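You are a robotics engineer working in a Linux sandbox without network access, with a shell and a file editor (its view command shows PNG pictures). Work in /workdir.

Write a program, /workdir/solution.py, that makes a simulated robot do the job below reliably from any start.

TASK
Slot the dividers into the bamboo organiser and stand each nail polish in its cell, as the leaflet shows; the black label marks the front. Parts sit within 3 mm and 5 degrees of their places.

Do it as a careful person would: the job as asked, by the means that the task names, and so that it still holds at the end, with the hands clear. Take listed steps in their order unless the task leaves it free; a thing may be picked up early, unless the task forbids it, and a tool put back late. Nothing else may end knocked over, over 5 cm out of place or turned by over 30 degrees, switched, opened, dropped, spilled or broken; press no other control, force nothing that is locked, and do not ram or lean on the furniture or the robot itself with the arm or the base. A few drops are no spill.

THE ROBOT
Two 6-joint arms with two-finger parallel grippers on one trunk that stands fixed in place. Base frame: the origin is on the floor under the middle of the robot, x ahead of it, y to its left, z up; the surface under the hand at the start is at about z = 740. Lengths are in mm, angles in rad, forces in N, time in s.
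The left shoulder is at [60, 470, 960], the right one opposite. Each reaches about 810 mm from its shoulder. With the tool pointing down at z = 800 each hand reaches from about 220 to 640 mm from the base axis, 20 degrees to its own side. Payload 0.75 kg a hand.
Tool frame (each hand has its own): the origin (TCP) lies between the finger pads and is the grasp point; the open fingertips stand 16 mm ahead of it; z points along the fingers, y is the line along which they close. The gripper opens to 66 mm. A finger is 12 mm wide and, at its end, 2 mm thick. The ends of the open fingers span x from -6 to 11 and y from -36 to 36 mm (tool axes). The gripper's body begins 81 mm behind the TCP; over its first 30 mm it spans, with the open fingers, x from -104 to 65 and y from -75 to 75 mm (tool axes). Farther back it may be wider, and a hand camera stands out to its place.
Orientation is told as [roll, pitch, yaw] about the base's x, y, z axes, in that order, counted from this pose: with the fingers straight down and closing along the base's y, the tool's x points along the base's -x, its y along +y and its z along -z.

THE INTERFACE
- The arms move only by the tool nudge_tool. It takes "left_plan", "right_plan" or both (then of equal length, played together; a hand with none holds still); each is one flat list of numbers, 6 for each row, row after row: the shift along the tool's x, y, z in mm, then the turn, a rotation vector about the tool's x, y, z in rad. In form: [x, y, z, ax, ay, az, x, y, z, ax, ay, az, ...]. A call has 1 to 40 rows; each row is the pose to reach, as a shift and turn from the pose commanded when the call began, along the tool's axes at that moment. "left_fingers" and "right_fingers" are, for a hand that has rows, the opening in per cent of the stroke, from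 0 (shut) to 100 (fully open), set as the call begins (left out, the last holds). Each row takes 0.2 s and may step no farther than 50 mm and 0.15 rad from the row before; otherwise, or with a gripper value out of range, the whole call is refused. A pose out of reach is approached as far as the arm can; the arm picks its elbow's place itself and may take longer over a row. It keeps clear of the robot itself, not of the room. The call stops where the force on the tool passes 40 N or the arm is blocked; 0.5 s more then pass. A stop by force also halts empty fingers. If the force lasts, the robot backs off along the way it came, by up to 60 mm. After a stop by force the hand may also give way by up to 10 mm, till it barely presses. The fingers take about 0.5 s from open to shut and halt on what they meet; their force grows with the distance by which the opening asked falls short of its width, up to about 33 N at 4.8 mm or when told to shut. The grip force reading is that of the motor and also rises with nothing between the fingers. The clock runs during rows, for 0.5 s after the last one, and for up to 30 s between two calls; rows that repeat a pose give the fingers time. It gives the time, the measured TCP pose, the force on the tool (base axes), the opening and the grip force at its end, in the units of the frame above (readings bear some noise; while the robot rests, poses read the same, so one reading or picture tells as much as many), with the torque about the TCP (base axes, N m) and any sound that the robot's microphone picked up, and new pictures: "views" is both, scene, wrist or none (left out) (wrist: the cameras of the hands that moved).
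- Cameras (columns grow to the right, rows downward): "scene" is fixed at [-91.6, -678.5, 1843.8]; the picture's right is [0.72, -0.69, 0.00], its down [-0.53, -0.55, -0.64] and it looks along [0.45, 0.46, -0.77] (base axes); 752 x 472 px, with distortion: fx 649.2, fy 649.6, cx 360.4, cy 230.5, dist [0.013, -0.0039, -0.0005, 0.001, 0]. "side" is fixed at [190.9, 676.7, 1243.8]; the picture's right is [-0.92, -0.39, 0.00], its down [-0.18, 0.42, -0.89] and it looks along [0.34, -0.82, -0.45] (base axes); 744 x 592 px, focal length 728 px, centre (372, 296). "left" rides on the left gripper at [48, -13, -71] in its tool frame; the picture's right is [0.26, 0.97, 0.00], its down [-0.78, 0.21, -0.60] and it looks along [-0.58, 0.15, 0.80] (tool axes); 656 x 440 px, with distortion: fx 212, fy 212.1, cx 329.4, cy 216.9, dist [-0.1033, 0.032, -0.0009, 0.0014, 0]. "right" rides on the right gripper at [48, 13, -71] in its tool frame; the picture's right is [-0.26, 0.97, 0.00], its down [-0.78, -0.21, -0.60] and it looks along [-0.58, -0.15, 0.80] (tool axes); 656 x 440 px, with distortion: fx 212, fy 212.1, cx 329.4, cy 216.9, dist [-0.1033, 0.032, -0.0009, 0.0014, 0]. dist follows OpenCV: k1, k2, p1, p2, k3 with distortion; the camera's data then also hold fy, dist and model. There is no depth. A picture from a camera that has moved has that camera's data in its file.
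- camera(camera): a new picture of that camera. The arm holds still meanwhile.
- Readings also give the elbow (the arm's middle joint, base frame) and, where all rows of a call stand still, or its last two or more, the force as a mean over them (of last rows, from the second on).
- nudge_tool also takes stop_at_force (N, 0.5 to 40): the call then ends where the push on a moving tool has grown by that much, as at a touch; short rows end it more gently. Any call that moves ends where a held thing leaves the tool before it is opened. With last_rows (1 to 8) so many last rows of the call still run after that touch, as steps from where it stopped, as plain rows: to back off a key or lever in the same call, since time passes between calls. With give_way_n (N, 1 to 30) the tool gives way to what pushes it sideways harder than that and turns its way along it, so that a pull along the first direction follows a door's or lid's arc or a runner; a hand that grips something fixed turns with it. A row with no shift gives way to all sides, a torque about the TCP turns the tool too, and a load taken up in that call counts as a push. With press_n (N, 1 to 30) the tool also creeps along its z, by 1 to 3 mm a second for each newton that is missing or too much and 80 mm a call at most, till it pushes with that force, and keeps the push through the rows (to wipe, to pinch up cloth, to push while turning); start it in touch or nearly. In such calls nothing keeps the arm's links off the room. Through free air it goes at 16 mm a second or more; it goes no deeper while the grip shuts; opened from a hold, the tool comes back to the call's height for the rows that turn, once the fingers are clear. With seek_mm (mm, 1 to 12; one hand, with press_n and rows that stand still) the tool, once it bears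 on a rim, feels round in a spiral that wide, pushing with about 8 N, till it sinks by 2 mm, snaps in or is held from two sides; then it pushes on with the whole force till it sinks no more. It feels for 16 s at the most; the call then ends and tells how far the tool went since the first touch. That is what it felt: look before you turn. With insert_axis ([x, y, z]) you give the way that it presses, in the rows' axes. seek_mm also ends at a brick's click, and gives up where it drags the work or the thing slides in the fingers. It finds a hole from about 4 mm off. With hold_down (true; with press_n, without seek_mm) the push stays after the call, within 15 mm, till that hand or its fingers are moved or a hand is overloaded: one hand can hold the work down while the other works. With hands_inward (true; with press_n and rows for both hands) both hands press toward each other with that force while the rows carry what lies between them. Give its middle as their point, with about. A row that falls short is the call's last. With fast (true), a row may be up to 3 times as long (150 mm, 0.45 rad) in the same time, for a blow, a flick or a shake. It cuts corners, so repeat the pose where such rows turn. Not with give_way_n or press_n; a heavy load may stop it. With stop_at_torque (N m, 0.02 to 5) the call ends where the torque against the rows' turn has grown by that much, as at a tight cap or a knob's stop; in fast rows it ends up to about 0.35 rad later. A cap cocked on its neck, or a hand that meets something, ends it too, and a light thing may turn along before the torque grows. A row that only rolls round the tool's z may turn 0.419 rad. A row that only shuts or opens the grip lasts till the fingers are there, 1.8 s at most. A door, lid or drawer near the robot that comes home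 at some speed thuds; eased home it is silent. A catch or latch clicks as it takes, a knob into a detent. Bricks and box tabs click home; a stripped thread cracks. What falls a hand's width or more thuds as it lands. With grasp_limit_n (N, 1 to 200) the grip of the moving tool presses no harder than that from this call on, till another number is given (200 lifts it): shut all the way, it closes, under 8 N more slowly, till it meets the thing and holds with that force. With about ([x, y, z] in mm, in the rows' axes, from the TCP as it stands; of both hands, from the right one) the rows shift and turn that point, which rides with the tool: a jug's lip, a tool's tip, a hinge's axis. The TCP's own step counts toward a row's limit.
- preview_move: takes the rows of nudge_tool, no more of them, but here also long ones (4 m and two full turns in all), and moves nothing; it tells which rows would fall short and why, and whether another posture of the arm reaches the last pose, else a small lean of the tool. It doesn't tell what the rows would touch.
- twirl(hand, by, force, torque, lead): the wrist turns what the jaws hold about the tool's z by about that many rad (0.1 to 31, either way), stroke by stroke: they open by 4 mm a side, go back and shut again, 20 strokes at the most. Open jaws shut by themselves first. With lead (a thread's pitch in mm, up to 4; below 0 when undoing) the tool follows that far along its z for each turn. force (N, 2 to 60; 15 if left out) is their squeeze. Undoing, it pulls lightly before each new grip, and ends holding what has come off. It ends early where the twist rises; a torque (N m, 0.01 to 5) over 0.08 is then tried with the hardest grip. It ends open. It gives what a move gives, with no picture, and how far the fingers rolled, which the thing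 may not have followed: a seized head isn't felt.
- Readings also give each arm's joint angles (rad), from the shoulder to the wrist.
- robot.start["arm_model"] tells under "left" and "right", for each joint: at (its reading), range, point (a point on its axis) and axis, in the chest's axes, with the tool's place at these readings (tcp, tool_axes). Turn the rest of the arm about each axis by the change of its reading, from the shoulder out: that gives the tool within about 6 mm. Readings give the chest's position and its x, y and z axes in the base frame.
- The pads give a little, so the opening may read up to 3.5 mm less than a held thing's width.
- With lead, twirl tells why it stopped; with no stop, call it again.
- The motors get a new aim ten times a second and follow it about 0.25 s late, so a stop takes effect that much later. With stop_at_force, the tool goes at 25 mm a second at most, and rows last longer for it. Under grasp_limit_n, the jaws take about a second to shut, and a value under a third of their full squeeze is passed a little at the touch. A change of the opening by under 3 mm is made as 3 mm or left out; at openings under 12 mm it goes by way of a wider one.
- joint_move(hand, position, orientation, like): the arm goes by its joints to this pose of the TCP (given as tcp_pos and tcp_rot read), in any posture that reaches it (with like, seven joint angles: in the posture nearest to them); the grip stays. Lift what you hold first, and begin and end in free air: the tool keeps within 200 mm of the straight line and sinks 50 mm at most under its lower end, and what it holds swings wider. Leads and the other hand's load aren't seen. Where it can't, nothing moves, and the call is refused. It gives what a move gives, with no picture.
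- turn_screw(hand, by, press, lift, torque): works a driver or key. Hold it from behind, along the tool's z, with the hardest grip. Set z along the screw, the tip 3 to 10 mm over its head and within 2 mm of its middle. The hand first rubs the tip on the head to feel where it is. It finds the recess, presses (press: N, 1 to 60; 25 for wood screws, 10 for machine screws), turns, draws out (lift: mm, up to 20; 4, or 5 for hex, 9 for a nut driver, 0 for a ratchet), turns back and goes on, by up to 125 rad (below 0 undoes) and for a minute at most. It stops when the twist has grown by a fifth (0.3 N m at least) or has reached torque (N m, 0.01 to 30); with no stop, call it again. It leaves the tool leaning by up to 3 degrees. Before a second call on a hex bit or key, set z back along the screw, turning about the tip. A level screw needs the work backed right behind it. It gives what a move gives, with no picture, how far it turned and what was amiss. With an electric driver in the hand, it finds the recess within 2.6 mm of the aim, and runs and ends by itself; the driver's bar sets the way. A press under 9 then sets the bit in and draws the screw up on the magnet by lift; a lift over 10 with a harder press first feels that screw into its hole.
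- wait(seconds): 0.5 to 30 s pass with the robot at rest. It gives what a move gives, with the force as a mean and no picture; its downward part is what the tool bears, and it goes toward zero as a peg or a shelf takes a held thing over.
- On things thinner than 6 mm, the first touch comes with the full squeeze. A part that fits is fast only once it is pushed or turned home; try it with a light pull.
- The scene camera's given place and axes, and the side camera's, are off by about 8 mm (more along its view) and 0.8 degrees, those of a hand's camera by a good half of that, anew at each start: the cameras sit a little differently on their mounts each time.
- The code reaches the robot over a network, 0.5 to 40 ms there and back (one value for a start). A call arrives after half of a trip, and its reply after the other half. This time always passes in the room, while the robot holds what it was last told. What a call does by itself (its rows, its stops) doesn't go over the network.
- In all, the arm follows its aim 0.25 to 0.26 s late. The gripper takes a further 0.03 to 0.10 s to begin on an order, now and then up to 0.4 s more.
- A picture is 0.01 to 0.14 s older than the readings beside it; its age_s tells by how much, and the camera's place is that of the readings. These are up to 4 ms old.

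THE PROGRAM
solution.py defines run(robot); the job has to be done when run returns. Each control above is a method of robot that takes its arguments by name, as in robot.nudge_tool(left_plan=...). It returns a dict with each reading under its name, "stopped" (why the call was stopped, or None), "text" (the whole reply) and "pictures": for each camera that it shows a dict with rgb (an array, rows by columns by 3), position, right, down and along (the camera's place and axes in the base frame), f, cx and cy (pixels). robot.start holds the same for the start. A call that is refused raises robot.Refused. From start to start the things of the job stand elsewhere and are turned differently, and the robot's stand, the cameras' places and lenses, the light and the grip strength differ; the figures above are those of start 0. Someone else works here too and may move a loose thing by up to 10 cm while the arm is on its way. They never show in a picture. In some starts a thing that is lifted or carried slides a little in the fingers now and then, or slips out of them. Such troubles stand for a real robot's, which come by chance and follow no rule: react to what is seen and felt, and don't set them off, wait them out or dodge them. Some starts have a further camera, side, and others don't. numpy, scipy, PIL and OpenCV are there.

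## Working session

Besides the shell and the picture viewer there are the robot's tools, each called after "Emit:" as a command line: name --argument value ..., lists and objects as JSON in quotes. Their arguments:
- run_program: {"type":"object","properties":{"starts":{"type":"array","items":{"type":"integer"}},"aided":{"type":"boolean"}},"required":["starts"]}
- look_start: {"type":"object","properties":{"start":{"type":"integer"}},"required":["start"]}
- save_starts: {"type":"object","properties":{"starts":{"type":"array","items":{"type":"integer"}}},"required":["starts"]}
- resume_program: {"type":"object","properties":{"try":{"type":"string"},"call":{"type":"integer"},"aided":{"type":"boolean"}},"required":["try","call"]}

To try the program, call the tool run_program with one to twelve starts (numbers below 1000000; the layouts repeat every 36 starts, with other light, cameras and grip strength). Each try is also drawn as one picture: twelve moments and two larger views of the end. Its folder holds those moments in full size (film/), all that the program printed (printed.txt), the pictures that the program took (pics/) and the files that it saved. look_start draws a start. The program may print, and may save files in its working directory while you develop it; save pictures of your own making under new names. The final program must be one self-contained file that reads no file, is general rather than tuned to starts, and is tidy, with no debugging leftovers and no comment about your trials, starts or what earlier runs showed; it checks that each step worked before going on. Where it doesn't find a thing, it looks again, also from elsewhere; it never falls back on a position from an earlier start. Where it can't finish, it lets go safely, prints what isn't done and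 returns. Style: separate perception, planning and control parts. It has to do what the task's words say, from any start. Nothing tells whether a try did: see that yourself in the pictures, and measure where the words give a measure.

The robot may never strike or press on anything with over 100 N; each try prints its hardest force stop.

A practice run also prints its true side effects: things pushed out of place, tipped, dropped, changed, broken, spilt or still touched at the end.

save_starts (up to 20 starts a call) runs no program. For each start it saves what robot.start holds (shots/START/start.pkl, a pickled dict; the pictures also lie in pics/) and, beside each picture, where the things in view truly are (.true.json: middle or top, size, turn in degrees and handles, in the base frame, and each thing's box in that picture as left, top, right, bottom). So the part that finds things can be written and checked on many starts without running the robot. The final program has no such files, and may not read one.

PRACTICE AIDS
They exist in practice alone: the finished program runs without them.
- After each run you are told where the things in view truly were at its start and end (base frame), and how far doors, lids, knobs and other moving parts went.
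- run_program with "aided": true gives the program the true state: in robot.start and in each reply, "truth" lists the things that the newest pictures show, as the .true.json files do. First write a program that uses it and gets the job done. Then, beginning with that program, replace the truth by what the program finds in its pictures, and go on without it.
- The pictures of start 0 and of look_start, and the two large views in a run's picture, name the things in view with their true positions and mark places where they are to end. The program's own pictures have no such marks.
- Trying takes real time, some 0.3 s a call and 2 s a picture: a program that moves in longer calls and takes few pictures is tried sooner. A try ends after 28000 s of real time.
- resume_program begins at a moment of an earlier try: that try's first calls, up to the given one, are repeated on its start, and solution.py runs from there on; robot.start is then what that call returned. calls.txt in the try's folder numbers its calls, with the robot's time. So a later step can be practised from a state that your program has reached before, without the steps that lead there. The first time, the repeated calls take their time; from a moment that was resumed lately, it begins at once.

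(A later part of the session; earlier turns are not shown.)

```bash
cd /workdir && cat src/30_vision* src/40_estimate*
```

```text
# --------------------------------------------------------------------------------------------------
# Perception, part 1: finding shapes in one picture and fitting them to its edges.
# --------------------------------------------------------------------------------------------------

class View:
    """A picture with its lens, and the part of it that the fingers leave free."""

    def __init__(self, picture, camera, cast=(1, 1, 1)):
        self.camera, self.place = camera, None
        self.rgb = np.minimum(picture["rgb"] * (max(cast) / np.array(cast)), 255).astype(np.float32)
        self.focal = np.array([picture["f"], picture.get("fy", picture["f"])])
        self.centre = np.array([picture["cx"], picture["cy"]])
        self.distortion = np.array(picture.get("dist", np.zeros(5)), float)
        self.free = np.zeros(self.rgb.shape[:2], np.uint8)
        self.free[3:-3, 3:-3] = 1

    def project(self, points):
        depth = np.maximum(points[..., 2], 1e-3)
        x, y = np.clip(points[..., 0] / depth, -20, 20), np.clip(points[..., 1] / depth, -20, 20)
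        k1, k2, p1, p2, k3 = self.distortion
        r2 = x * x + y * y
        near = np.minimum(r2, 6.0)
        gain = 1 + near * (k1 + near * (k2 + near * k3))
        return np.stack([x * gain + 2 * p1 * x * y + p2 * (r2 + 2 * x * x),
                         y * gain + p1 * (r2 + 2 * y * y) + 2 * p2 * x * y], -1) * self.focal + self.centre

    def pixels_of(self, points):
        """Where points of the base frame show."""
        return self.project(apply(inverse(self.place), points))

    def sample(self, pixels, image=None):
        pixels = pixels.astype(np.float32)
        return cv2.remap(self.rgb if image is None else image, pixels[..., 0], pixels[..., 1], cv2.INTER_LINEAR,
                         borderMode=cv2.BORDER_REPLICATE)

    def is_free(self, pixels):
        height, width = self.free.shape
        return self.free[np.clip(np.round(pixels[..., 1]), 0, height - 1).astype(int),
                         np.clip(np.round(pixels[..., 0]), 0, width - 1).astype(int)] > 0

    def mask_fingers(self, tool, opening, margin=6):
        mask = np.zeros_like(self.free)
        mix = np.linspace(0, 1, 7)[:, None, None, None]
        for side, hull in itertools.product((-1, 1), FINGER_HULLS):
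            corners = apply(tool, (hull + Y * opening / 2) * (1, side, 1))
            points = (corners[:, None] * mix + corners[None] * (1 - mix)).reshape(-1, 3)
            pixels = np.clip(self.project(points[points[:, 2] > 3]), -3000, 3000)
            cv2.fillConvexPoly(mask, cv2.convexHull(pixels.astype(np.int32)), 1)
        self.free[cv2.dilate(mask, np.ones((2 * margin + 1,) * 2, np.uint8)) > 0] = 0

    def colour_cast(self):
        """The colour in which the camera shows the grey fingers."""
        fingers = self.rgb[cv2.erode(1 - self.free, np.ones((25, 25), np.uint8)) > 0]
        logs = np.log(np.vstack([fingers[fingers.min(1) > 20], np.ones(3)]))
        return np.exp(np.median(logs - logs.mean(1, keepdims=True), axis=0))


def likeness(rgb, tint):
    """How well the colours of an image match a named tint, from 0 to 1."""
    hues, saturations, values = np.moveaxis(cv2.cvtColor(rgb.astype(np.float32) / 255, cv2.COLOR_RGB2HSV), -1, 0)

    def match(hue, tolerance, least):
        off = np.degrees(wrap(np.radians(hues - hue))) / tolerance
        return np.exp(-off ** 4) * np.clip((saturations - least) / 0.12 + 0.8, 0, 1)

    plain = match(*TINTS[tint]) * np.clip(values / 0.06 - 1.5, 0, 1)
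    return np.maximum(plain, match(*GLARING_TINTS[tint]) * (values > 0.96) if tint in GLARING_TINTS else 0).astype(np.float32)


def glare(rgb):
    """How far the colours of an image are washed out to white, from 0 to 1."""
    return np.clip((rgb.min(-1) - 228) / 16, 0, 1)


class EdgeScan:
    """The visible edge points of a shape at a pose, and what the picture shows across each of them."""

    STEP = 0.5

    def __init__(self, view, shape, place, others, reach, spacing=3.0):
        eye = inverse(place)[:3, 3]
        rows, tangent = self._visible(view, shape, place, others, spacing)
        self.count = len(rows)
        if not self.count:
            return
        points = apply(place, rows[:, :3])
        self.pixels = view.project(points)
        normal = tangent[:, ::-1] * (1, -1)
        inward = view.project(apply(place, rows[:, :3] - 0.2 * rows[:, 9:12])) - self.pixels
        normal *= np.where((normal * inward).sum(1) < 0, -1, 1)[:, None]
        slope = np.stack([((view.project(points + 0.01 * a) - self.pixels) * normal).sum(1) * 100 for a in (X, Y, Z)], 1)
        self.jacobian = np.hstack([slope, np.cross(points, slope)])
        steps = int(reach / self.STEP) + 1
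        self.offsets = np.arange(-steps, steps + 1) * self.STEP
        line = self.pixels[:, None] + normal[:, None] * (np.arange(-steps - 2, steps + 3) * self.STEP)[None, :, None]
        colour = sum(view.sample(line + tangent[:, None] * along) for along in (-1.2, 0, 1.2)) / 3
        if isinstance(shape, BottleShape):
            contrast = self._paint_contrast(colour, shape.colour)
        else:
            contrast = self._wood_contrast(colour, rows[:, 12:], (unit(eye - rows[:, :3]) * rows[:, 9:12]).sum(1) > 0.05)
        usable = view.is_free(line[:, 2:-2])
        self.glare = glare(colour) * (rows[:, 12:] == PAINT)
        self.response = np.where(usable, contrast ** 2 / (contrast ** 2 + 0.15 ** 2), 0.3)
        change = colour[:, 3:-1] - colour[:, 1:-3] + 0.5 * (colour[:, 4:] - colour[:, :-4])
        self.sharpness = np.linalg.norm(change, axis=2) * (contrast > 0.05) * usable

    @staticmethod
    def _visible(view, shape, place, others, spacing):
        eye = inverse(place)[:3, 3]
        rows = shape.edges(eye)
        points = apply(place, rows[:, :3])
        pixels = view.project(points)
        keep = (points[:, 2] > 8) & view.is_free(pixels)
        rows, pixels = rows[keep], pixels[keep]
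        tangent = view.project(apply(place, rows[:, :3] + 0.2 * rows[:, 3:6])) - pixels
        keep = np.diff(np.cumsum(np.linalg.norm(tangent, axis=1) * 5 / spacing).astype(int), prepend=-1) > 0
        rows, tangent = rows[keep], unit(tangent[keep])
        lifted = rows[:, :3] + 0.3 * rows[:, 6:9] + 0.3 * rows[:, 9:12] * (rows[:, 12:] != BORDER)
        keep = ~shape.hides(eye, lifted)
        for other, other_place in others:
            relative = inverse(other_place) @ place
            keep[keep] = ~other.hides(apply(relative, eye), apply(relative, lifted[keep]))
        return rows[keep], tangent[keep]

    @staticmethod
    def _wood_contrast(colour, kind, wood_beyond):
        """Top faces are lighter than what adjoins them, wood is warmer than all else, fingers are darker."""
        light = np.log(colour[..., :2].mean(2) + 20)
        warmth = np.log((colour[..., 0] + 20) / (colour[..., 2] + 20))
        lighter, warmer = light[:, 4:] - light[:, :-4], warmth[:, 4:] - warmth[:, :-4]
        lighter = (np.maximum(lighter * ((kind == TOP) * 1.0 - (kind == DARK)), 0)
                   + np.abs(lighter) * (0.5 * (kind == OUTLINE) + (kind == CUT)))
        warmer = np.maximum(warmer, 0) * np.where((kind == TOP) & wood_beyond[:, None] | (kind == DARK), 0, 1.3)
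        return np.hypot(lighter, warmer)

    @staticmethod
    def _paint_contrast(colour, tint):
        """Any change of colour counts, the more so where it leads inward to the bottle's own hue or is cut short by glare."""
        logs = np.log(colour + 20) + 0.25 * np.clip((colour - 215) / 40, 0, 1) ** 2
        step = logs[:, 4:] - logs[:, :-4]
        hue = np.cos(np.radians(TINTS[tint][0] - np.array([0, 120, 240]))) * np.sqrt(2 / 3)
        return 0.7 * np.linalg.norm(step - 0.5 * step.mean(2, keepdims=True), axis=2) + 1.6 * np.maximum(step @ hue, 0)

    def peaks(self):
        """The offset of the best edge on each line, less what glare eats of a bottle, and its strength."""
        s = self.sharpness
        is_peak = (s[:, 1:-1] >= s[:, :-2]) & (s[:, 1:-1] > s[:, 2:]) & (s[:, :-2] > 0) & (s[:, 2:] > 0)
        nearness = np.exp(-0.5 * (self.offsets[1:-1] / self.offsets[-1] * 1.5) ** 2)
        merit = is_peak * self.response[:, 1:-1] * s[:, 1:-1] ** 0.5 * nearness
        row, best = np.arange(self.count), merit.argmax(1) + 1
        before, at, after = s[row, best - 1], s[row, best], s[row, best + 1]
        found = merit[row, best - 1] > 0
        fine = np.where(found, 0.5 * (before - after) / np.minimum(before - 2 * at + after, -1e-6), 0)
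        eaten = 0.55 * self.glare[row, np.maximum(best - 2, 0)]
        return self.offsets[best] + fine * self.STEP - eaten, self.response[row, best] * found


class Fit:
    """A shape's pose in a picture. Its edges ask for a twist from there with matrix @ twist = target."""

    def __init__(self, view, shape, guess, covariance, others):
        self.view, self.shape, self.others = view, shape, others
        self.pose, self.share, self.count, self.in_view = guess, 0.0, 0, 0
        scale = np.r_[1, 1, 1, 150, 150, 150]
        values, vectors = np.linalg.eigh(covariance * np.outer(scale, scale))
        basis = vectors * np.sqrt(np.maximum(values, 1e-6)) / scale[:, None]
        random = np.random.default_rng(0)
        for part in (1.0, 0.4, 0.15):
            if not self._search(basis * part, random):
                break
        self._refine(basis, np.linalg.solve(basis, pose_twist(self.pose @ inverse(guess))))

    def _search(self, basis, random):
        """Moves to the pose within the prior whose edges respond best; tells whether the prior was wide."""
        probe = EdgeScan(self.view, self.shape, self.pose, self.others, 1, 6.0)
        if probe.count < 4:
            return False
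        reach = float(np.clip(2.5 * np.percentile(np.linalg.norm(probe.jacobian @ basis, axis=1), 80), 3, 70))
        scan = EdgeScan(self.view, self.shape, self.pose, self.others, reach, 5.0 if probe.count > 40 else 2.5)
        if scan.count < 4:
            return False
        effect = scan.jacobian @ basis
        middle, rows = len(scan.offsets) // 2, np.arange(scan.count)
        curvature, axes = np.linalg.eigh(effect.T @ effect / scan.count)
        cloud, blur = random.standard_normal((1500, 6)), reach / 7
        while True:
            smooth = cv2.dilate(scan.response.astype(np.float32), np.ones((1, 2 * int(blur) + 1), np.uint8))
            smooth = cv2.GaussianBlur(smooth, (0, 1), max(blur / scan.STEP * 0.7, 0.5))
            smooth[:, [0, -1]] = 0.1
            for _ in range(2):
                columns = np.clip(np.rint(cloud @ effect.T / scan.STEP).astype(int) + middle, 0, 2 * middle)
                best = cloud[np.argsort(0.003 * (cloud ** 2).sum(1) - smooth[rows, columns].mean(1))[:60]]
                scatter = axes / np.sqrt(np.maximum(curvature, 0) / (0.5 * blur) ** 2 + 6)
                cloud = np.vstack([best, np.repeat(best, 9, 0) + random.standard_normal((540, 6)) @ scatter.T])
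            if blur < 1:
                self.pose = twist_pose(basis @ best[0]) @ self.pose
                return reach > 8
            blur *= 0.65

    def _refine(self, basis, moved):
        for reach, tolerance in ((4, 2.0), (3, 1.2), (2, 0.8), (2, 0.6)):
            scan = EdgeScan(self.view, self.shape, self.pose, self.others, reach)
            if scan.count < 8:
                return
            offset, strength = scan.peaks()
            effect, step = scan.jacobian @ basis, np.zeros(6)
            for _ in range(4):
                weight = strength / (1 + ((offset - effect @ step) / tolerance) ** 2) ** 2
                step = np.linalg.solve(effect.T @ (effect * weight[:, None]) + np.eye(6), effect.T @ (weight * offset) - moved)
            moved = moved + step
            self.pose = twist_pose(basis @ step) @ self.pose
        residual = offset - effect @ step
        self.pixels, self.good = scan.pixels, (strength > 0.3) & (np.abs(residual) < 1.0)
        self.in_view, self.count = scan.count, int(self.good.sum())
        washed_out = scan.glare[:, 4:-4].min(1)
        self.share = float(self.count / np.where(self.good, 1, 1 - 0.75 * washed_out).sum())
        if isinstance(self.shape, BottleShape):
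            self.share *= min(1.0, self._fill() / 0.3)
        orthogonal, self.matrix = np.linalg.qr(scan.jacobian * np.sqrt(weight)[:, None])
        self.target = orthogonal.T @ (residual * np.sqrt(weight))

    def _fill(self):
        """How much of what lies just inside a bottle's outline has its colour; glare counts little."""
        axis = self.view.project(apply(self.pose, np.outer([20, 30, 50, 60, 70], Z)))
        nearest = axis[np.linalg.norm(self.pixels[:, None] - axis, axis=2).argmin(1)]
        inside = self.view.sample(np.stack([self.pixels + (nearest - self.pixels) * part for part in (0.25, 0.5)]))
        return likeness(inside, self.shape.colour).sum() / (1 - 0.75 * glare(inside)).sum()


def table_grid(height, cell):
    x, y = np.meshgrid(np.arange(150, 860, cell), np.arange(-720, 720, cell), indexing="ij")
    return np.stack([x, y, np.full(x.shape, height)], -1).astype(float)


def propose_wood(view, shape, count=6, cell=5.0):
    """Poses on the table where the picture's bamboo-coloured patches resemble the shape, best first."""
    grid = table_grid(TABLE + shape.boxes[..., 2].mean() + 8, cell)
    pixels = view.pixels_of(grid)
    wood = np.where(view.is_free(pixels), view.sample(pixels, likeness(view.rgb, "bamboo")), 0.35).astype(np.float32)
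    offsets = np.stack(np.meshgrid(*[np.arange(-44, 45) * cell] * 2, indexing="ij"), -1)
    yaws, scores = np.radians(np.arange(-90, 90, 7.5)), []
    for yaw in yaws:
        local = (offsets @ turn(Z, yaw)[:2, :2])[:, :, None]
        outside = np.maximum(np.maximum(shape.boxes[:, 0, :2] - local, local - shape.boxes[:, 1, :2]), 0)
        distance = np.linalg.norm(outside, axis=-1).min(-1)
        on, off = distance < 7, (distance > 28) & (distance < 60)
        scores.append(cv2.filter2D(wood, -1, (on / on.sum() - off / off.sum()).astype(np.float32)))
    scores, found = np.array(scores), []
    for _ in range(count):
        k, i, j = np.unravel_index(scores.argmax(), scores.shape)
        if scores[k, i, j] < 0.15:
            break
        found.append(flat_pose(*grid[i, j, :2], TABLE, yaws[k]))
        scores[np.arange(k - 2, k + 3) % len(yaws), max(i - 4, 0):i + 5, max(j - 4, 0):j + 5] = -1
    return found


def propose_bottles(view, colour, height, count=3, cell=4.0):
    """Poses of a bottle, standing so high, whose outline this colour fills; and some behind them, as glare may hide its cap."""
    feet = table_grid(TABLE + height, cell)
    toward = unit(view.place[:3, 3] - feet)
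    across = unit(np.cross(Z, toward))
    upward = np.cross(toward, across)
    top, foot = Z * BOTTLE_HEIGHT + upward * CAP_RADIUS * toward[..., 2:], -upward * BODY_RADIUS * toward[..., 2:]
    inside = [Z * z + across * s for z, s in ((32, -12), (32, 12), (24, 0), (42, 0), (56, 0), (68, 0))]
    inside += [top - upward * 3, top - upward * 7]
    outside = [Z * z + across * s for z, s in ((20, -25), (20, 25), (50, -22), (50, 22), (72, -17), (72, 17))]
    outside += [top + upward * 10, foot - upward * 4, foot - upward * 10]
    tinted = likeness(view.rgb, colour) * view.free
    filled, spilt = (np.mean([view.sample(view.pixels_of(feet + offset), image) for offset in offsets], axis=0)
                     for offsets, image in ((inside, np.maximum(tinted, 0.25 * glare(view.rgb))), (outside, tinted)))
    scores, found = cv2.GaussianBlur(filled - spilt, (0, 0), 0.8), []
    for _ in range(count):
        i, j = np.unravel_index(scores.argmax(), scores.shape)
        if scores[i, j] < 0.35:
            break
        found += [pose(feet[i, j] + np.cross(Z, across[i, j]) * behind) for behind in (0, 10, 20)]
        scores[max(i - 5, 0):i + 6, max(j - 5, 0):j + 6] = -1
    return found


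def unexplained(view, tint, known):
    """An image that is 1 where the tint shows, -1 where it does not, and 0 on the fingers and on these known points."""
    pixels = view.pixels_of(known)
    covered = np.zeros_like(view.free)
    covered[tuple(np.rint(pixels[view.is_free(pixels)]).astype(int).T[::-1])] = 1
    return (2 * likeness(view.rgb, tint) - 1) * view.free * (1 - cv2.dilate(covered, np.ones((7, 7), np.uint8)))


def propose_dropped(views, shape, tint, known, near, radius):
    """The pose near a point, however tilted, in which a shape covers most of what is unexplained in all the views; or None."""
    images, solid, random = [unexplained(view, tint, known) for view in views], cKDTree(known), np.random.default_rng(0)

    def evidence(points, blur):
        return np.array([view.sample(view.pixels_of(points), cv2.GaussianBlur(image, (0, 0), blur))
                         for view, image in zip(views, images)])

    def remoteness(places):
        return np.minimum(np.linalg.norm((places - near)[..., :2], axis=-1) / radius, 0.7) ** 2

    points = shape.filling(5.0)
    lying = pose(points.mean(0), turn(Y, -np.pi / 2 * isinstance(shape, BottleShape)))
    points = apply(inverse(lying), random.permutation(points)[:90])
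    extent = np.ptp(points, axis=0) + 5
    grid = np.vstack([table_grid(TABLE + height, 6.0) for height in range(4, 70, 8)])
    scores = evidence(grid, 2.0).mean(0) - remoteness(grid)
    places = random.choice(grid[scores >= scores.max() - 0.25], 6000)
    angles = random.uniform(-np.pi, np.pi, places.shape) * (1, 0.08, 1)
    on_end = random.random(len(places)) < 0.2
    turns = Rotation.from_euler("xyz", angles - np.outer(on_end, Y) * np.pi / 2)
    for size in np.geomspace(12, 0.8, 12):
        cloud = points @ turns.as_matrix().transpose(0, 2, 1) + places[:, None]
        areas = [np.abs(turns.inv().apply(unit(view.place[:3, 3] - places))) @ (extent.min() / extent) for view in views]
        in_things = np.isfinite(solid.query(cloud, distance_upper_bound=2.5)[0])
        sunk = np.maximum(TABLE + 1 - cloud[..., 2].min(1), 0) / 50 + 2 * in_things.mean(1)
        merits = (evidence(cloud, max(size / 3, 1)).mean(2) * np.minimum(areas, 1)).mean(0) - sunk - remoteness(places)
        best = np.repeat(np.argsort(-merits)[:100], 15)
        noise = random.standard_normal((len(best), 6)) * size * (np.arange(len(best)) % 15 > 0)[:, None]
        places = places[best] + turns[best].apply(noise[:, :3] * (extent[0] / 160, 0.6, 0.6))
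        turns = turns[best] * Rotation.from_rotvec(noise[:, 3:] / (25, extent[0] / 2, extent[0] / 2))
    return pose(places[0], turns[0].as_matrix()) @ inverse(lying) if merits.max() > 0 else None
# --------------------------------------------------------------------------------------------------
# Perception, part 2: one Kalman filter over the arms' errors, the cameras' mounts and the parts' poses.
# --------------------------------------------------------------------------------------------------

class Frame:
    """A pose within a parent frame, with six error terms: a twist along its own axes."""

    def __init__(self, parent, local, terms):
        self.parent, self.local, self.terms = parent, local, terms

    def effect(self, place):
        return adjoint(place)

    def correct(self, error):
        self.local = self.local @ twist_pose(error)


class ArmFrame(Frame):
    """The end of an arm, whose six error terms are offsets of the joints' readings."""

    def __init__(self, chain, terms):
        super().__init__(None, np.eye(4), terms)
        self.chain, self.offsets = chain, np.zeros(6)

    def read(self, angles):
        self.angles = angles
        self.local, self.twists = self.chain.forward(angles + self.offsets)

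    def effect(self, place):
        return self.twists

    def correct(self, error):
        self.offsets = self.offsets + error
        self.read(self.angles)


class Estimate:
    """A tree of named frames with the joint covariance of their errors."""

    def __init__(self):
        self.frames, self.covariance = {}, np.zeros((0, 0))

    def _terms(self, name, covariance):
        if name in self.frames:
            terms = self.frames[name].terms
        else:
            terms = slice(len(self.covariance), len(self.covariance) + 6)
            self.covariance = np.pad(self.covariance, (0, 6))
        self.covariance[terms], self.covariance[:, terms] = 0, 0
        self.covariance[terms, terms] = covariance
        return terms

    def put(self, name, parent, local, covariance):
        self.frames[name] = Frame(parent, local, self._terms(name, covariance))

    def put_arm(self, name, chain, covariance):
        self.frames[name] = ArmFrame(chain, self._terms(name, covariance))

    def loosen(self, name, covariance):
        terms = self.frames[name].terms
        self.covariance[terms, terms] += covariance

    def fade(self, name, keep, covariance):
        """Lets a frame's error relax toward zero with this covariance, keeping a part of it."""
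        frame = self.frames[name]
        frame.local = twist_pose(pose_twist(frame.local) * keep)
        self.covariance[frame.terms] *= keep
        self.covariance[:, frame.terms] *= keep
        self.loosen(name, covariance * (1 - keep ** 2))

    def _locate(self, name):
        if name is None:
            return np.eye(4), np.zeros((6, len(self.covariance)))
        frame = self.frames[name]
        place, jacobian = self._locate(frame.parent)
        place = place @ frame.local
        jacobian[:, frame.terms] += frame.effect(place)
        return place, jacobian

    def relation(self, name, within):
        """A frame's pose within another, and how the error terms move it there."""
        (place, jacobian), (base, base_jacobian) = self._locate(name), self._locate(within)
        return inverse(base) @ place, adjoint(inverse(base)) @ (jacobian - base_jacobian)

    def pose(self, name, within=None):
        return self.relation(name, within)[0]

    def predict(self, name, within):
        place, jacobian = self.relation(name, within)
        return place, jacobian @ self.covariance @ jacobian.T

    def learn(self, name, within, fit):
        total = np.zeros(len(self.covariance))
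        for _ in range(3):
            place, jacobian = self.relation(name, within)
            effect = fit.matrix @ jacobian
            gain = np.linalg.solve(effect @ self.covariance @ effect.T + np.eye(6), effect @ self.covariance).T
            error = gain @ (fit.target - fit.matrix @ pose_twist(place @ inverse(fit.pose)) + effect @ total)
            for frame in self.frames.values():
                frame.correct((error - total)[frame.terms])
            total = error
        self.covariance -= gain @ effect @ self.covariance
        self.covariance = (self.covariance + self.covariance.T) / 2
```

```bash
cd /workdir && cat src/50_scene*
```

```text
# --------------------------------------------------------------------------------------------------
# Perception, part 3: what stands where. Things are frames in the estimate that have a shape.
# --------------------------------------------------------------------------------------------------

SIDES, REACH = ("left", "right"), 810.0
JOINT_OFFSETS = np.diag(np.array([0.025, 0.015, 0.015, 0.045, 0.025, 0.05]) ** 2)
WOBBLE = spread(0.7, 0.15)
WAYS_UP = [turn_about(-Z * DIVIDER_HEIGHT / 2, X, angle) for angle in (0, np.pi)]
GRID_STEPS = {"organiser": (PITCH * X, PITCH * Y), "rack": (LANE * Y, 2 * LANE * Y)}


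def level_spread(shift, degrees):
    return spread((shift, shift, 0.2), (0.05, 0.05, degrees))


def pivot_spread(fingers, shift, degrees):
    """The covariance of a held thing that slides between the pads and pivots about them."""
    effect = adjoint(fingers @ pose(PAD_MIDDLE))
    return effect @ spread((shift, 0.1, shift), (0.3, degrees, 0.3)) @ effect.T


def told_tool(reply, side):
    rotation = Rotation.from_euler("xyz", reply[f"{side}_tcp_rot"]).as_matrix()
    return pose(reply[f"{side}_tcp_pos"], rotation @ DOWNWARD)


def told_camera(picture):
    axes = np.array([picture["right"], picture["down"], picture["along"]]).T
    return pose(picture["position"], Rotation.from_matrix(axes).as_matrix())


class Scene(Estimate):
    def __init__(self, start):
        super().__init__()
        self.chains, self.casts, self.angles, self.opening, self.shapes, self.lost = {}, {}, {}, {}, {}, set()
        self.put("table", None, pose((0, 0, TABLE)), spread((0, 0, 2), 0.05))
        chest = pose(start["chest position"], np.array(start["chest axes"]).T)
        for side in SIDES:
            self.chains[side] = Chain(start["arm_model"][side], chest)
            self.put_arm(f"{side} arm", self.chains[side], JOINT_OFFSETS)
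            self.put(f"{side} tool", f"{side} arm", np.eye(4), WOBBLE)
            self.put(f"{side} fingers", f"{side} tool", np.eye(4), spread(0.2, 0.15))
            mount = inverse(told_tool(start, side)) @ told_camera(start["pictures"][side])
            self.put(f"{side} camera", f"{side} tool", mount, spread((3.5, 3.5, 6.5), 0.4))
            view = View(start["pictures"][side], f"{side} camera")
            view.mask_fingers(inverse(mount), start[f"{side}_gripper_width"])
            self.casts[side] = view.colour_cast()
        self.read(start)

    def read(self, reply):
        """Takes over the joints' and the grippers' readings."""
        for side in SIDES:
            angles = self.chains[side].refine(np.array(reply[f"{side}_joint angles"])[Chain.JOINTS], reply[f"{side}_tcp_pos"])
            travel = np.abs(angles - self.angles.get(side, angles)).max()
            if travel > 0.002:
                self.fade(f"{side} tool", 0.85 * np.exp(-travel / 0.3), WOBBLE)
            self.angles[side], self.opening[side] = angles, reply[f"{side}_gripper_width"]
            self.frames[f"{side} arm"].read(angles)

    def view(self, picture, side):
        """A hand camera's picture made ready for fitting; empty fingers in it tell how the camera sits on the hand."""
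        view = View(picture, f"{side} camera", self.casts[side])
        if not self.held(side) and self.opening[side] > 15:
            fit = Fit(view, finger_shape(self.opening[side]), *self.predict(f"{side} fingers", view.camera), [])
            if fit.share > 0.75:
                self.learn(f"{side} fingers", view.camera, fit)
        view.mask_fingers(self.pose(f"{side} tool", view.camera), self.opening[side])
        view.place = self.pose(view.camera)
        return view

    # What is where

    def knows(self, name):
        return name in self.frames and bool(self.members(name))

    def parent(self, name):
        return self.frames[name].parent

    def held(self, side):
        return next((name for name in self.shapes if self.parent(name) == f"{side} fingers"), None)

    def is_upright(self, name):
        return self.pose(name)[2, 2] > 0.94

    def others(self, *names):
        """The things whose poses are known, but for these."""
        return [other for other in self.shapes if other not in names and other not in self.lost]

    def members(self, name):
        """The things whose edges are fitted together under this name."""
        carried = [other for other in SLOTS if other in self.shapes and self.parent(other) == name and self.is_upright(other)]
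        return carried + [name] * (name in self.shapes)

    def shape(self, name):
        members = self.members(name)
        if members != [name]:
            return joined([(self.shapes[member], self.pose(member, name)) for member in members])
        return FALLEN_DIVIDERS[DIVIDER_KINDS[name]] if name in SLOTS and not self.is_upright(name) else self.shapes[name]

    def obstacles(self, but):
        """Points on all things that stand about, but for one."""
        return np.vstack([apply(self.pose(name), self.shapes[name].surface()) for name in self.others(but)]
                         + [apply(self.pose("rack"), RACK_POSTS)])

    def outline(self, name):
        """The rectangle that a thing covers on the table."""
        if name == "rack":
            return rectangle(self.pose(name), RACK_HALF)
        points = apply(self.pose(name), self.shapes[name].surface())[:, :2]
        return cv2.boxPoints(cv2.minAreaRect(points.astype(np.float32))).astype(float)

    def support(self, name, where):
        """What carries a thing at this pose along, if it moves."""
        for holder, half in (("organiser", ORGANISER_HALF), ("rack", RACK_HALF)) if name in PARTS else ():
            if holder in self.frames and (np.abs(apply(inverse(self.pose(holder)) @ where, middle_of(name))[:2]) < half).all():
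                return holder
        return "table"

    def place(self, name, parent, where, covariance):
        """Puts a thing at a pose in the base frame, to move with the parent from now on."""
        self.put(name, parent, inverse(self.pose(parent)) @ where, covariance)

    def lose(self, name):
        """Gives up a part's pose, but for where it was last."""
        self.place(name, "table", self.pose(name), spread(10, 3))
        self.lost.add(name)

    def pinch(self, side, name, covariance):
        """Hands a part over to shut fingers, which have turned it square to their pads and centred it."""
        local = self.pose(name, f"{side} fingers")
        if name in CELLS:
            pivot, across = Z * CAP_MIDDLE, unit(Y - local[:3, 2] * local[1, 2])
        elif self.opening[side] > DIVIDER_HEIGHT / 2:
            pivot, across = middle_of(name), local[:3, 2] * np.sign(local[1, 2])
        else:
            local = nearest_half_turn(local, pose(rotation=DOWNWARD))
            pivot, across = -Z * DIVIDER_HEIGHT, local[:3, 1] * np.sign(local[1, 1])
        local = turn_about(apply(local, pivot), unit(np.cross(across, Y)), np.arccos(min(across[1], 1))) @ local
        self.put(name, f"{side} fingers", shifted(local, -Y * apply(local, pivot)[1]), covariance)

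    # What the pictures show

    def fit(self, view, name):
        others = [(self.shapes[other], self.pose(other, view.camera)) for other in self.others(*self.members(name))]
        others += [(hand_shape(self.opening[side]), self.pose(f"{side} tool", view.camera))
                   for side in SIDES if view.camera != f"{side} camera"]
        guess, covariance = self.predict(name, view.camera)
        return Fit(view, self.shape(name), guess, 1.5 * covariance, others)

    def take_in(self, view, name, fit):
        self.learn(name, view.camera, fit)
        view.place = self.pose(view.camera)

    def track(self, view, name):
        """Refines a thing's pose: True if it is seen there, False if it is not, None if it is out of view."""
        fit = self.fit(view, name)
        if fit.in_view < 15:
            return None
        fit = self._reconsider(view, name, fit)
        if fit.share < 0.55:
            return False
        self.take_in(view, name, fit)
        return True

    def _reconsider(self, view, name, fit):
        """A fallen divider may lie the other way up, and a grid be mistaken by one step. Gives the fit that stands."""
        if name in SLOTS and not self.is_upright(name):
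            return self._best_rival(view, name, fit, WAYS_UP, spread(2, 1.5), 0.06)
        if name in GRID_STEPS and 0.55 <= fit.share < 0.8:
            steps = [pose(way * step) for step in GRID_STEPS[name] for way in (-1, 1)]
            return self._best_rival(view, name, fit, steps, level_spread(12, 4), 0.1)
        return fit

    def _best_rival(self, view, name, fit, changes, covariance, lead):
        """Fits a thing afresh at some changes of its pose, and moves it to one whose share leads by so much."""
        local, best = self.frames[name].local, max(fit.share, 0.64)
        for change in changes:
            before = dict(self.frames), self.covariance.copy()
            self.put(name, self.parent(name), local @ change, covariance)
            fresh = self.fit(view, name)
            if fresh.share > best + lead and fresh.count > max(fit.count, 60):
                fit = fresh
            else:
                self.frames, self.covariance = before
            best = max(best, fresh.share)
        return fit

    def locate(self, views, name):
        """Like track, for several pictures; but the organiser and the rack are also searched for in them."""
        seen = [self.track(view, name) for view in views]
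        if True in seen or False not in seen:
            return True in seen or None
        return name not in PARTS and any(self.find(view, name) for view in views)

    def find(self, view, name, suspected=None):
        """Searches a picture for a thing and puts it at the guess that fits best; if none does, all stays as it was."""
        new, before = not self.knows(name), (dict(self.frames), dict(self.shapes), self.covariance.copy())
        if new:
            self._introduce(name)
        best = None
        for where, covariance in self._guesses(view, name, new) + self._variants(name, suspected):
            self.place(name, self.support(name, where), where, covariance)
            fit = self.fit(view, name)
            if fit.share > 0.6 and fit.count >= (15 if name in CELLS else 30 if name in SLOTS else 80):
                best = max(best or (0,), (fit.count * fit.share, where, covariance, fit), key=lambda option: option[0])
        if best is None:
            self.frames, self.shapes, self.covariance = before
            return False
        _, where, covariance, fit = best
        slack = 0 if name in SLOTS else spread((60, 60, 0), (0, 0, 0 if name in CELLS else 20))
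        self.place(name, self.support(name, where), where, covariance + slack * (where[2, 2] > 0.999))
        self.take_in(view, name, fit if name in PARTS else self._reconsider(view, name, fit))
        self.lost.discard(name)
        return True

    def _introduce(self, name):
        self.put(name, "table", np.eye(4), np.zeros((6, 6)))
        if name == "rack":
            for divider, kind in DIVIDER_KINDS.items():
                self.put(divider, "rack", RACK_PLACES[divider], spread((0.7, 0.4, 0.2), (0.5, 0.1, 0.2)))
                self.shapes[divider] = DIVIDERS[kind]
        else:
            self.shapes[name] = BottleShape(name) if name in CELLS else ORGANISER

    def _guesses(self, view, name, new):
        """Poses, with covariances, at which a thing may stand upright: a divider does so in its lane or its slot."""
        if name in SLOTS:
            return [(self.pose("rack") @ RACK_PLACES[name], spread((12, 0.7, 1), (1, 1, 0.5))),
                    (self.pose("organiser") @ SLOTS[name], spread((2, 1.5, 10), (1, 4, 0.7)))]
        if name in CELLS:
            taken = [self.pose(other) for other in self.others(name) if other in CELLS]
            raised = [] if new else propose_bottles(view, name, RIM)
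            on_top = [where for where in raised if self.support(name, where) == "organiser"]
            return [(where, spread((10, 10, 2), (0.3, 0.3, 0))) for where in propose_bottles(view, name, TRAY_FLOOR) + on_top
                    if all(distance(where, other, 0) > 28 for other in taken)
                    and np.linalg.norm((where[:3, 3] - self.chains["right"].shoulder)[:2]) < REACH]
        last = self.pose(name)
        return [(nearest_half_turn(where, last), level_spread(14, 5)) for where in propose_wood(view, self.shape(name))
                if new or name == "organiser" or distance(where, last, 0) < 140]

    def _variants(self, name, where):
        """Poses, with covariances, that a rough pose of a part may stand for: also quite upright or quite flat."""
        if where is None:
            return []
        middle = apply(where, middle_of(name))
        if name in CELLS:
            upright = pose(middle - middle_of(name)), spread((5, 5, 3), (0.3, 0.3, 0))
            return [upright] * int(where[2, 2] > 0.9) + [(where, spread(4, (7, 7, 0)))]
        variants = [(where, spread((7, 3, 3), (9, 1.5, 1.5)))]
        height = TABLE + DIVIDER_THICKNESS / 2 + RIM * (self.support(name, where) == "organiser")
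        if abs(where[2, 1]) > 0.8 and abs(middle[2] - height) < 15:
            flat = pose((*middle[:2], height), turn(Z, yaw_of(where)) @ turn(X, np.pi / 2)) @ pose(-middle_of(name))
            variants.append((flat, spread((8, 1, 6), (1, 2.5, 0.5))))
        return [(place @ way_up, covariance) for place, covariance in variants for way_up in WAYS_UP]

    def suspect(self, views, name, near, radius):
        """Where, by pictures from several sides, a lost part seems to stand or lie; or None."""
        known = np.vstack([apply(self.pose(other), self.shapes[other].filling(3.0)) for other in self.others(name)])
        return propose_dropped(views, self.shapes[name], name if name in CELLS else "bamboo", known, near, radius)

    def label_side(self, view):
        """1 if by this picture the label is on the organiser's front wall, -1 if on its back wall; 0 if it cannot tell."""
        place = self.pose("organiser", view.camera)
        eye = inverse(place)[:3, 3]
        side = -int(np.sign(eye[0]))
        wall = -side * ORGANISER_HALF[0] * X
        pixels = view.project(apply(place, [[wall + (0, way * y, z) for way in (-1, 1) for y in stretch for z in (24, 30, 36)]
                                            for stretch in ((4, 11, 18), (48, 56, 64))]))
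        if -side * unit(eye - wall)[0] < 0.2 or not view.is_free(pixels).all():
            return 0
        middle, beside = np.median(view.sample(pixels) @ (1, 0, -1), axis=1)
        return 0 if beside < 10 else side if middle < 0.5 * beside else -side
```

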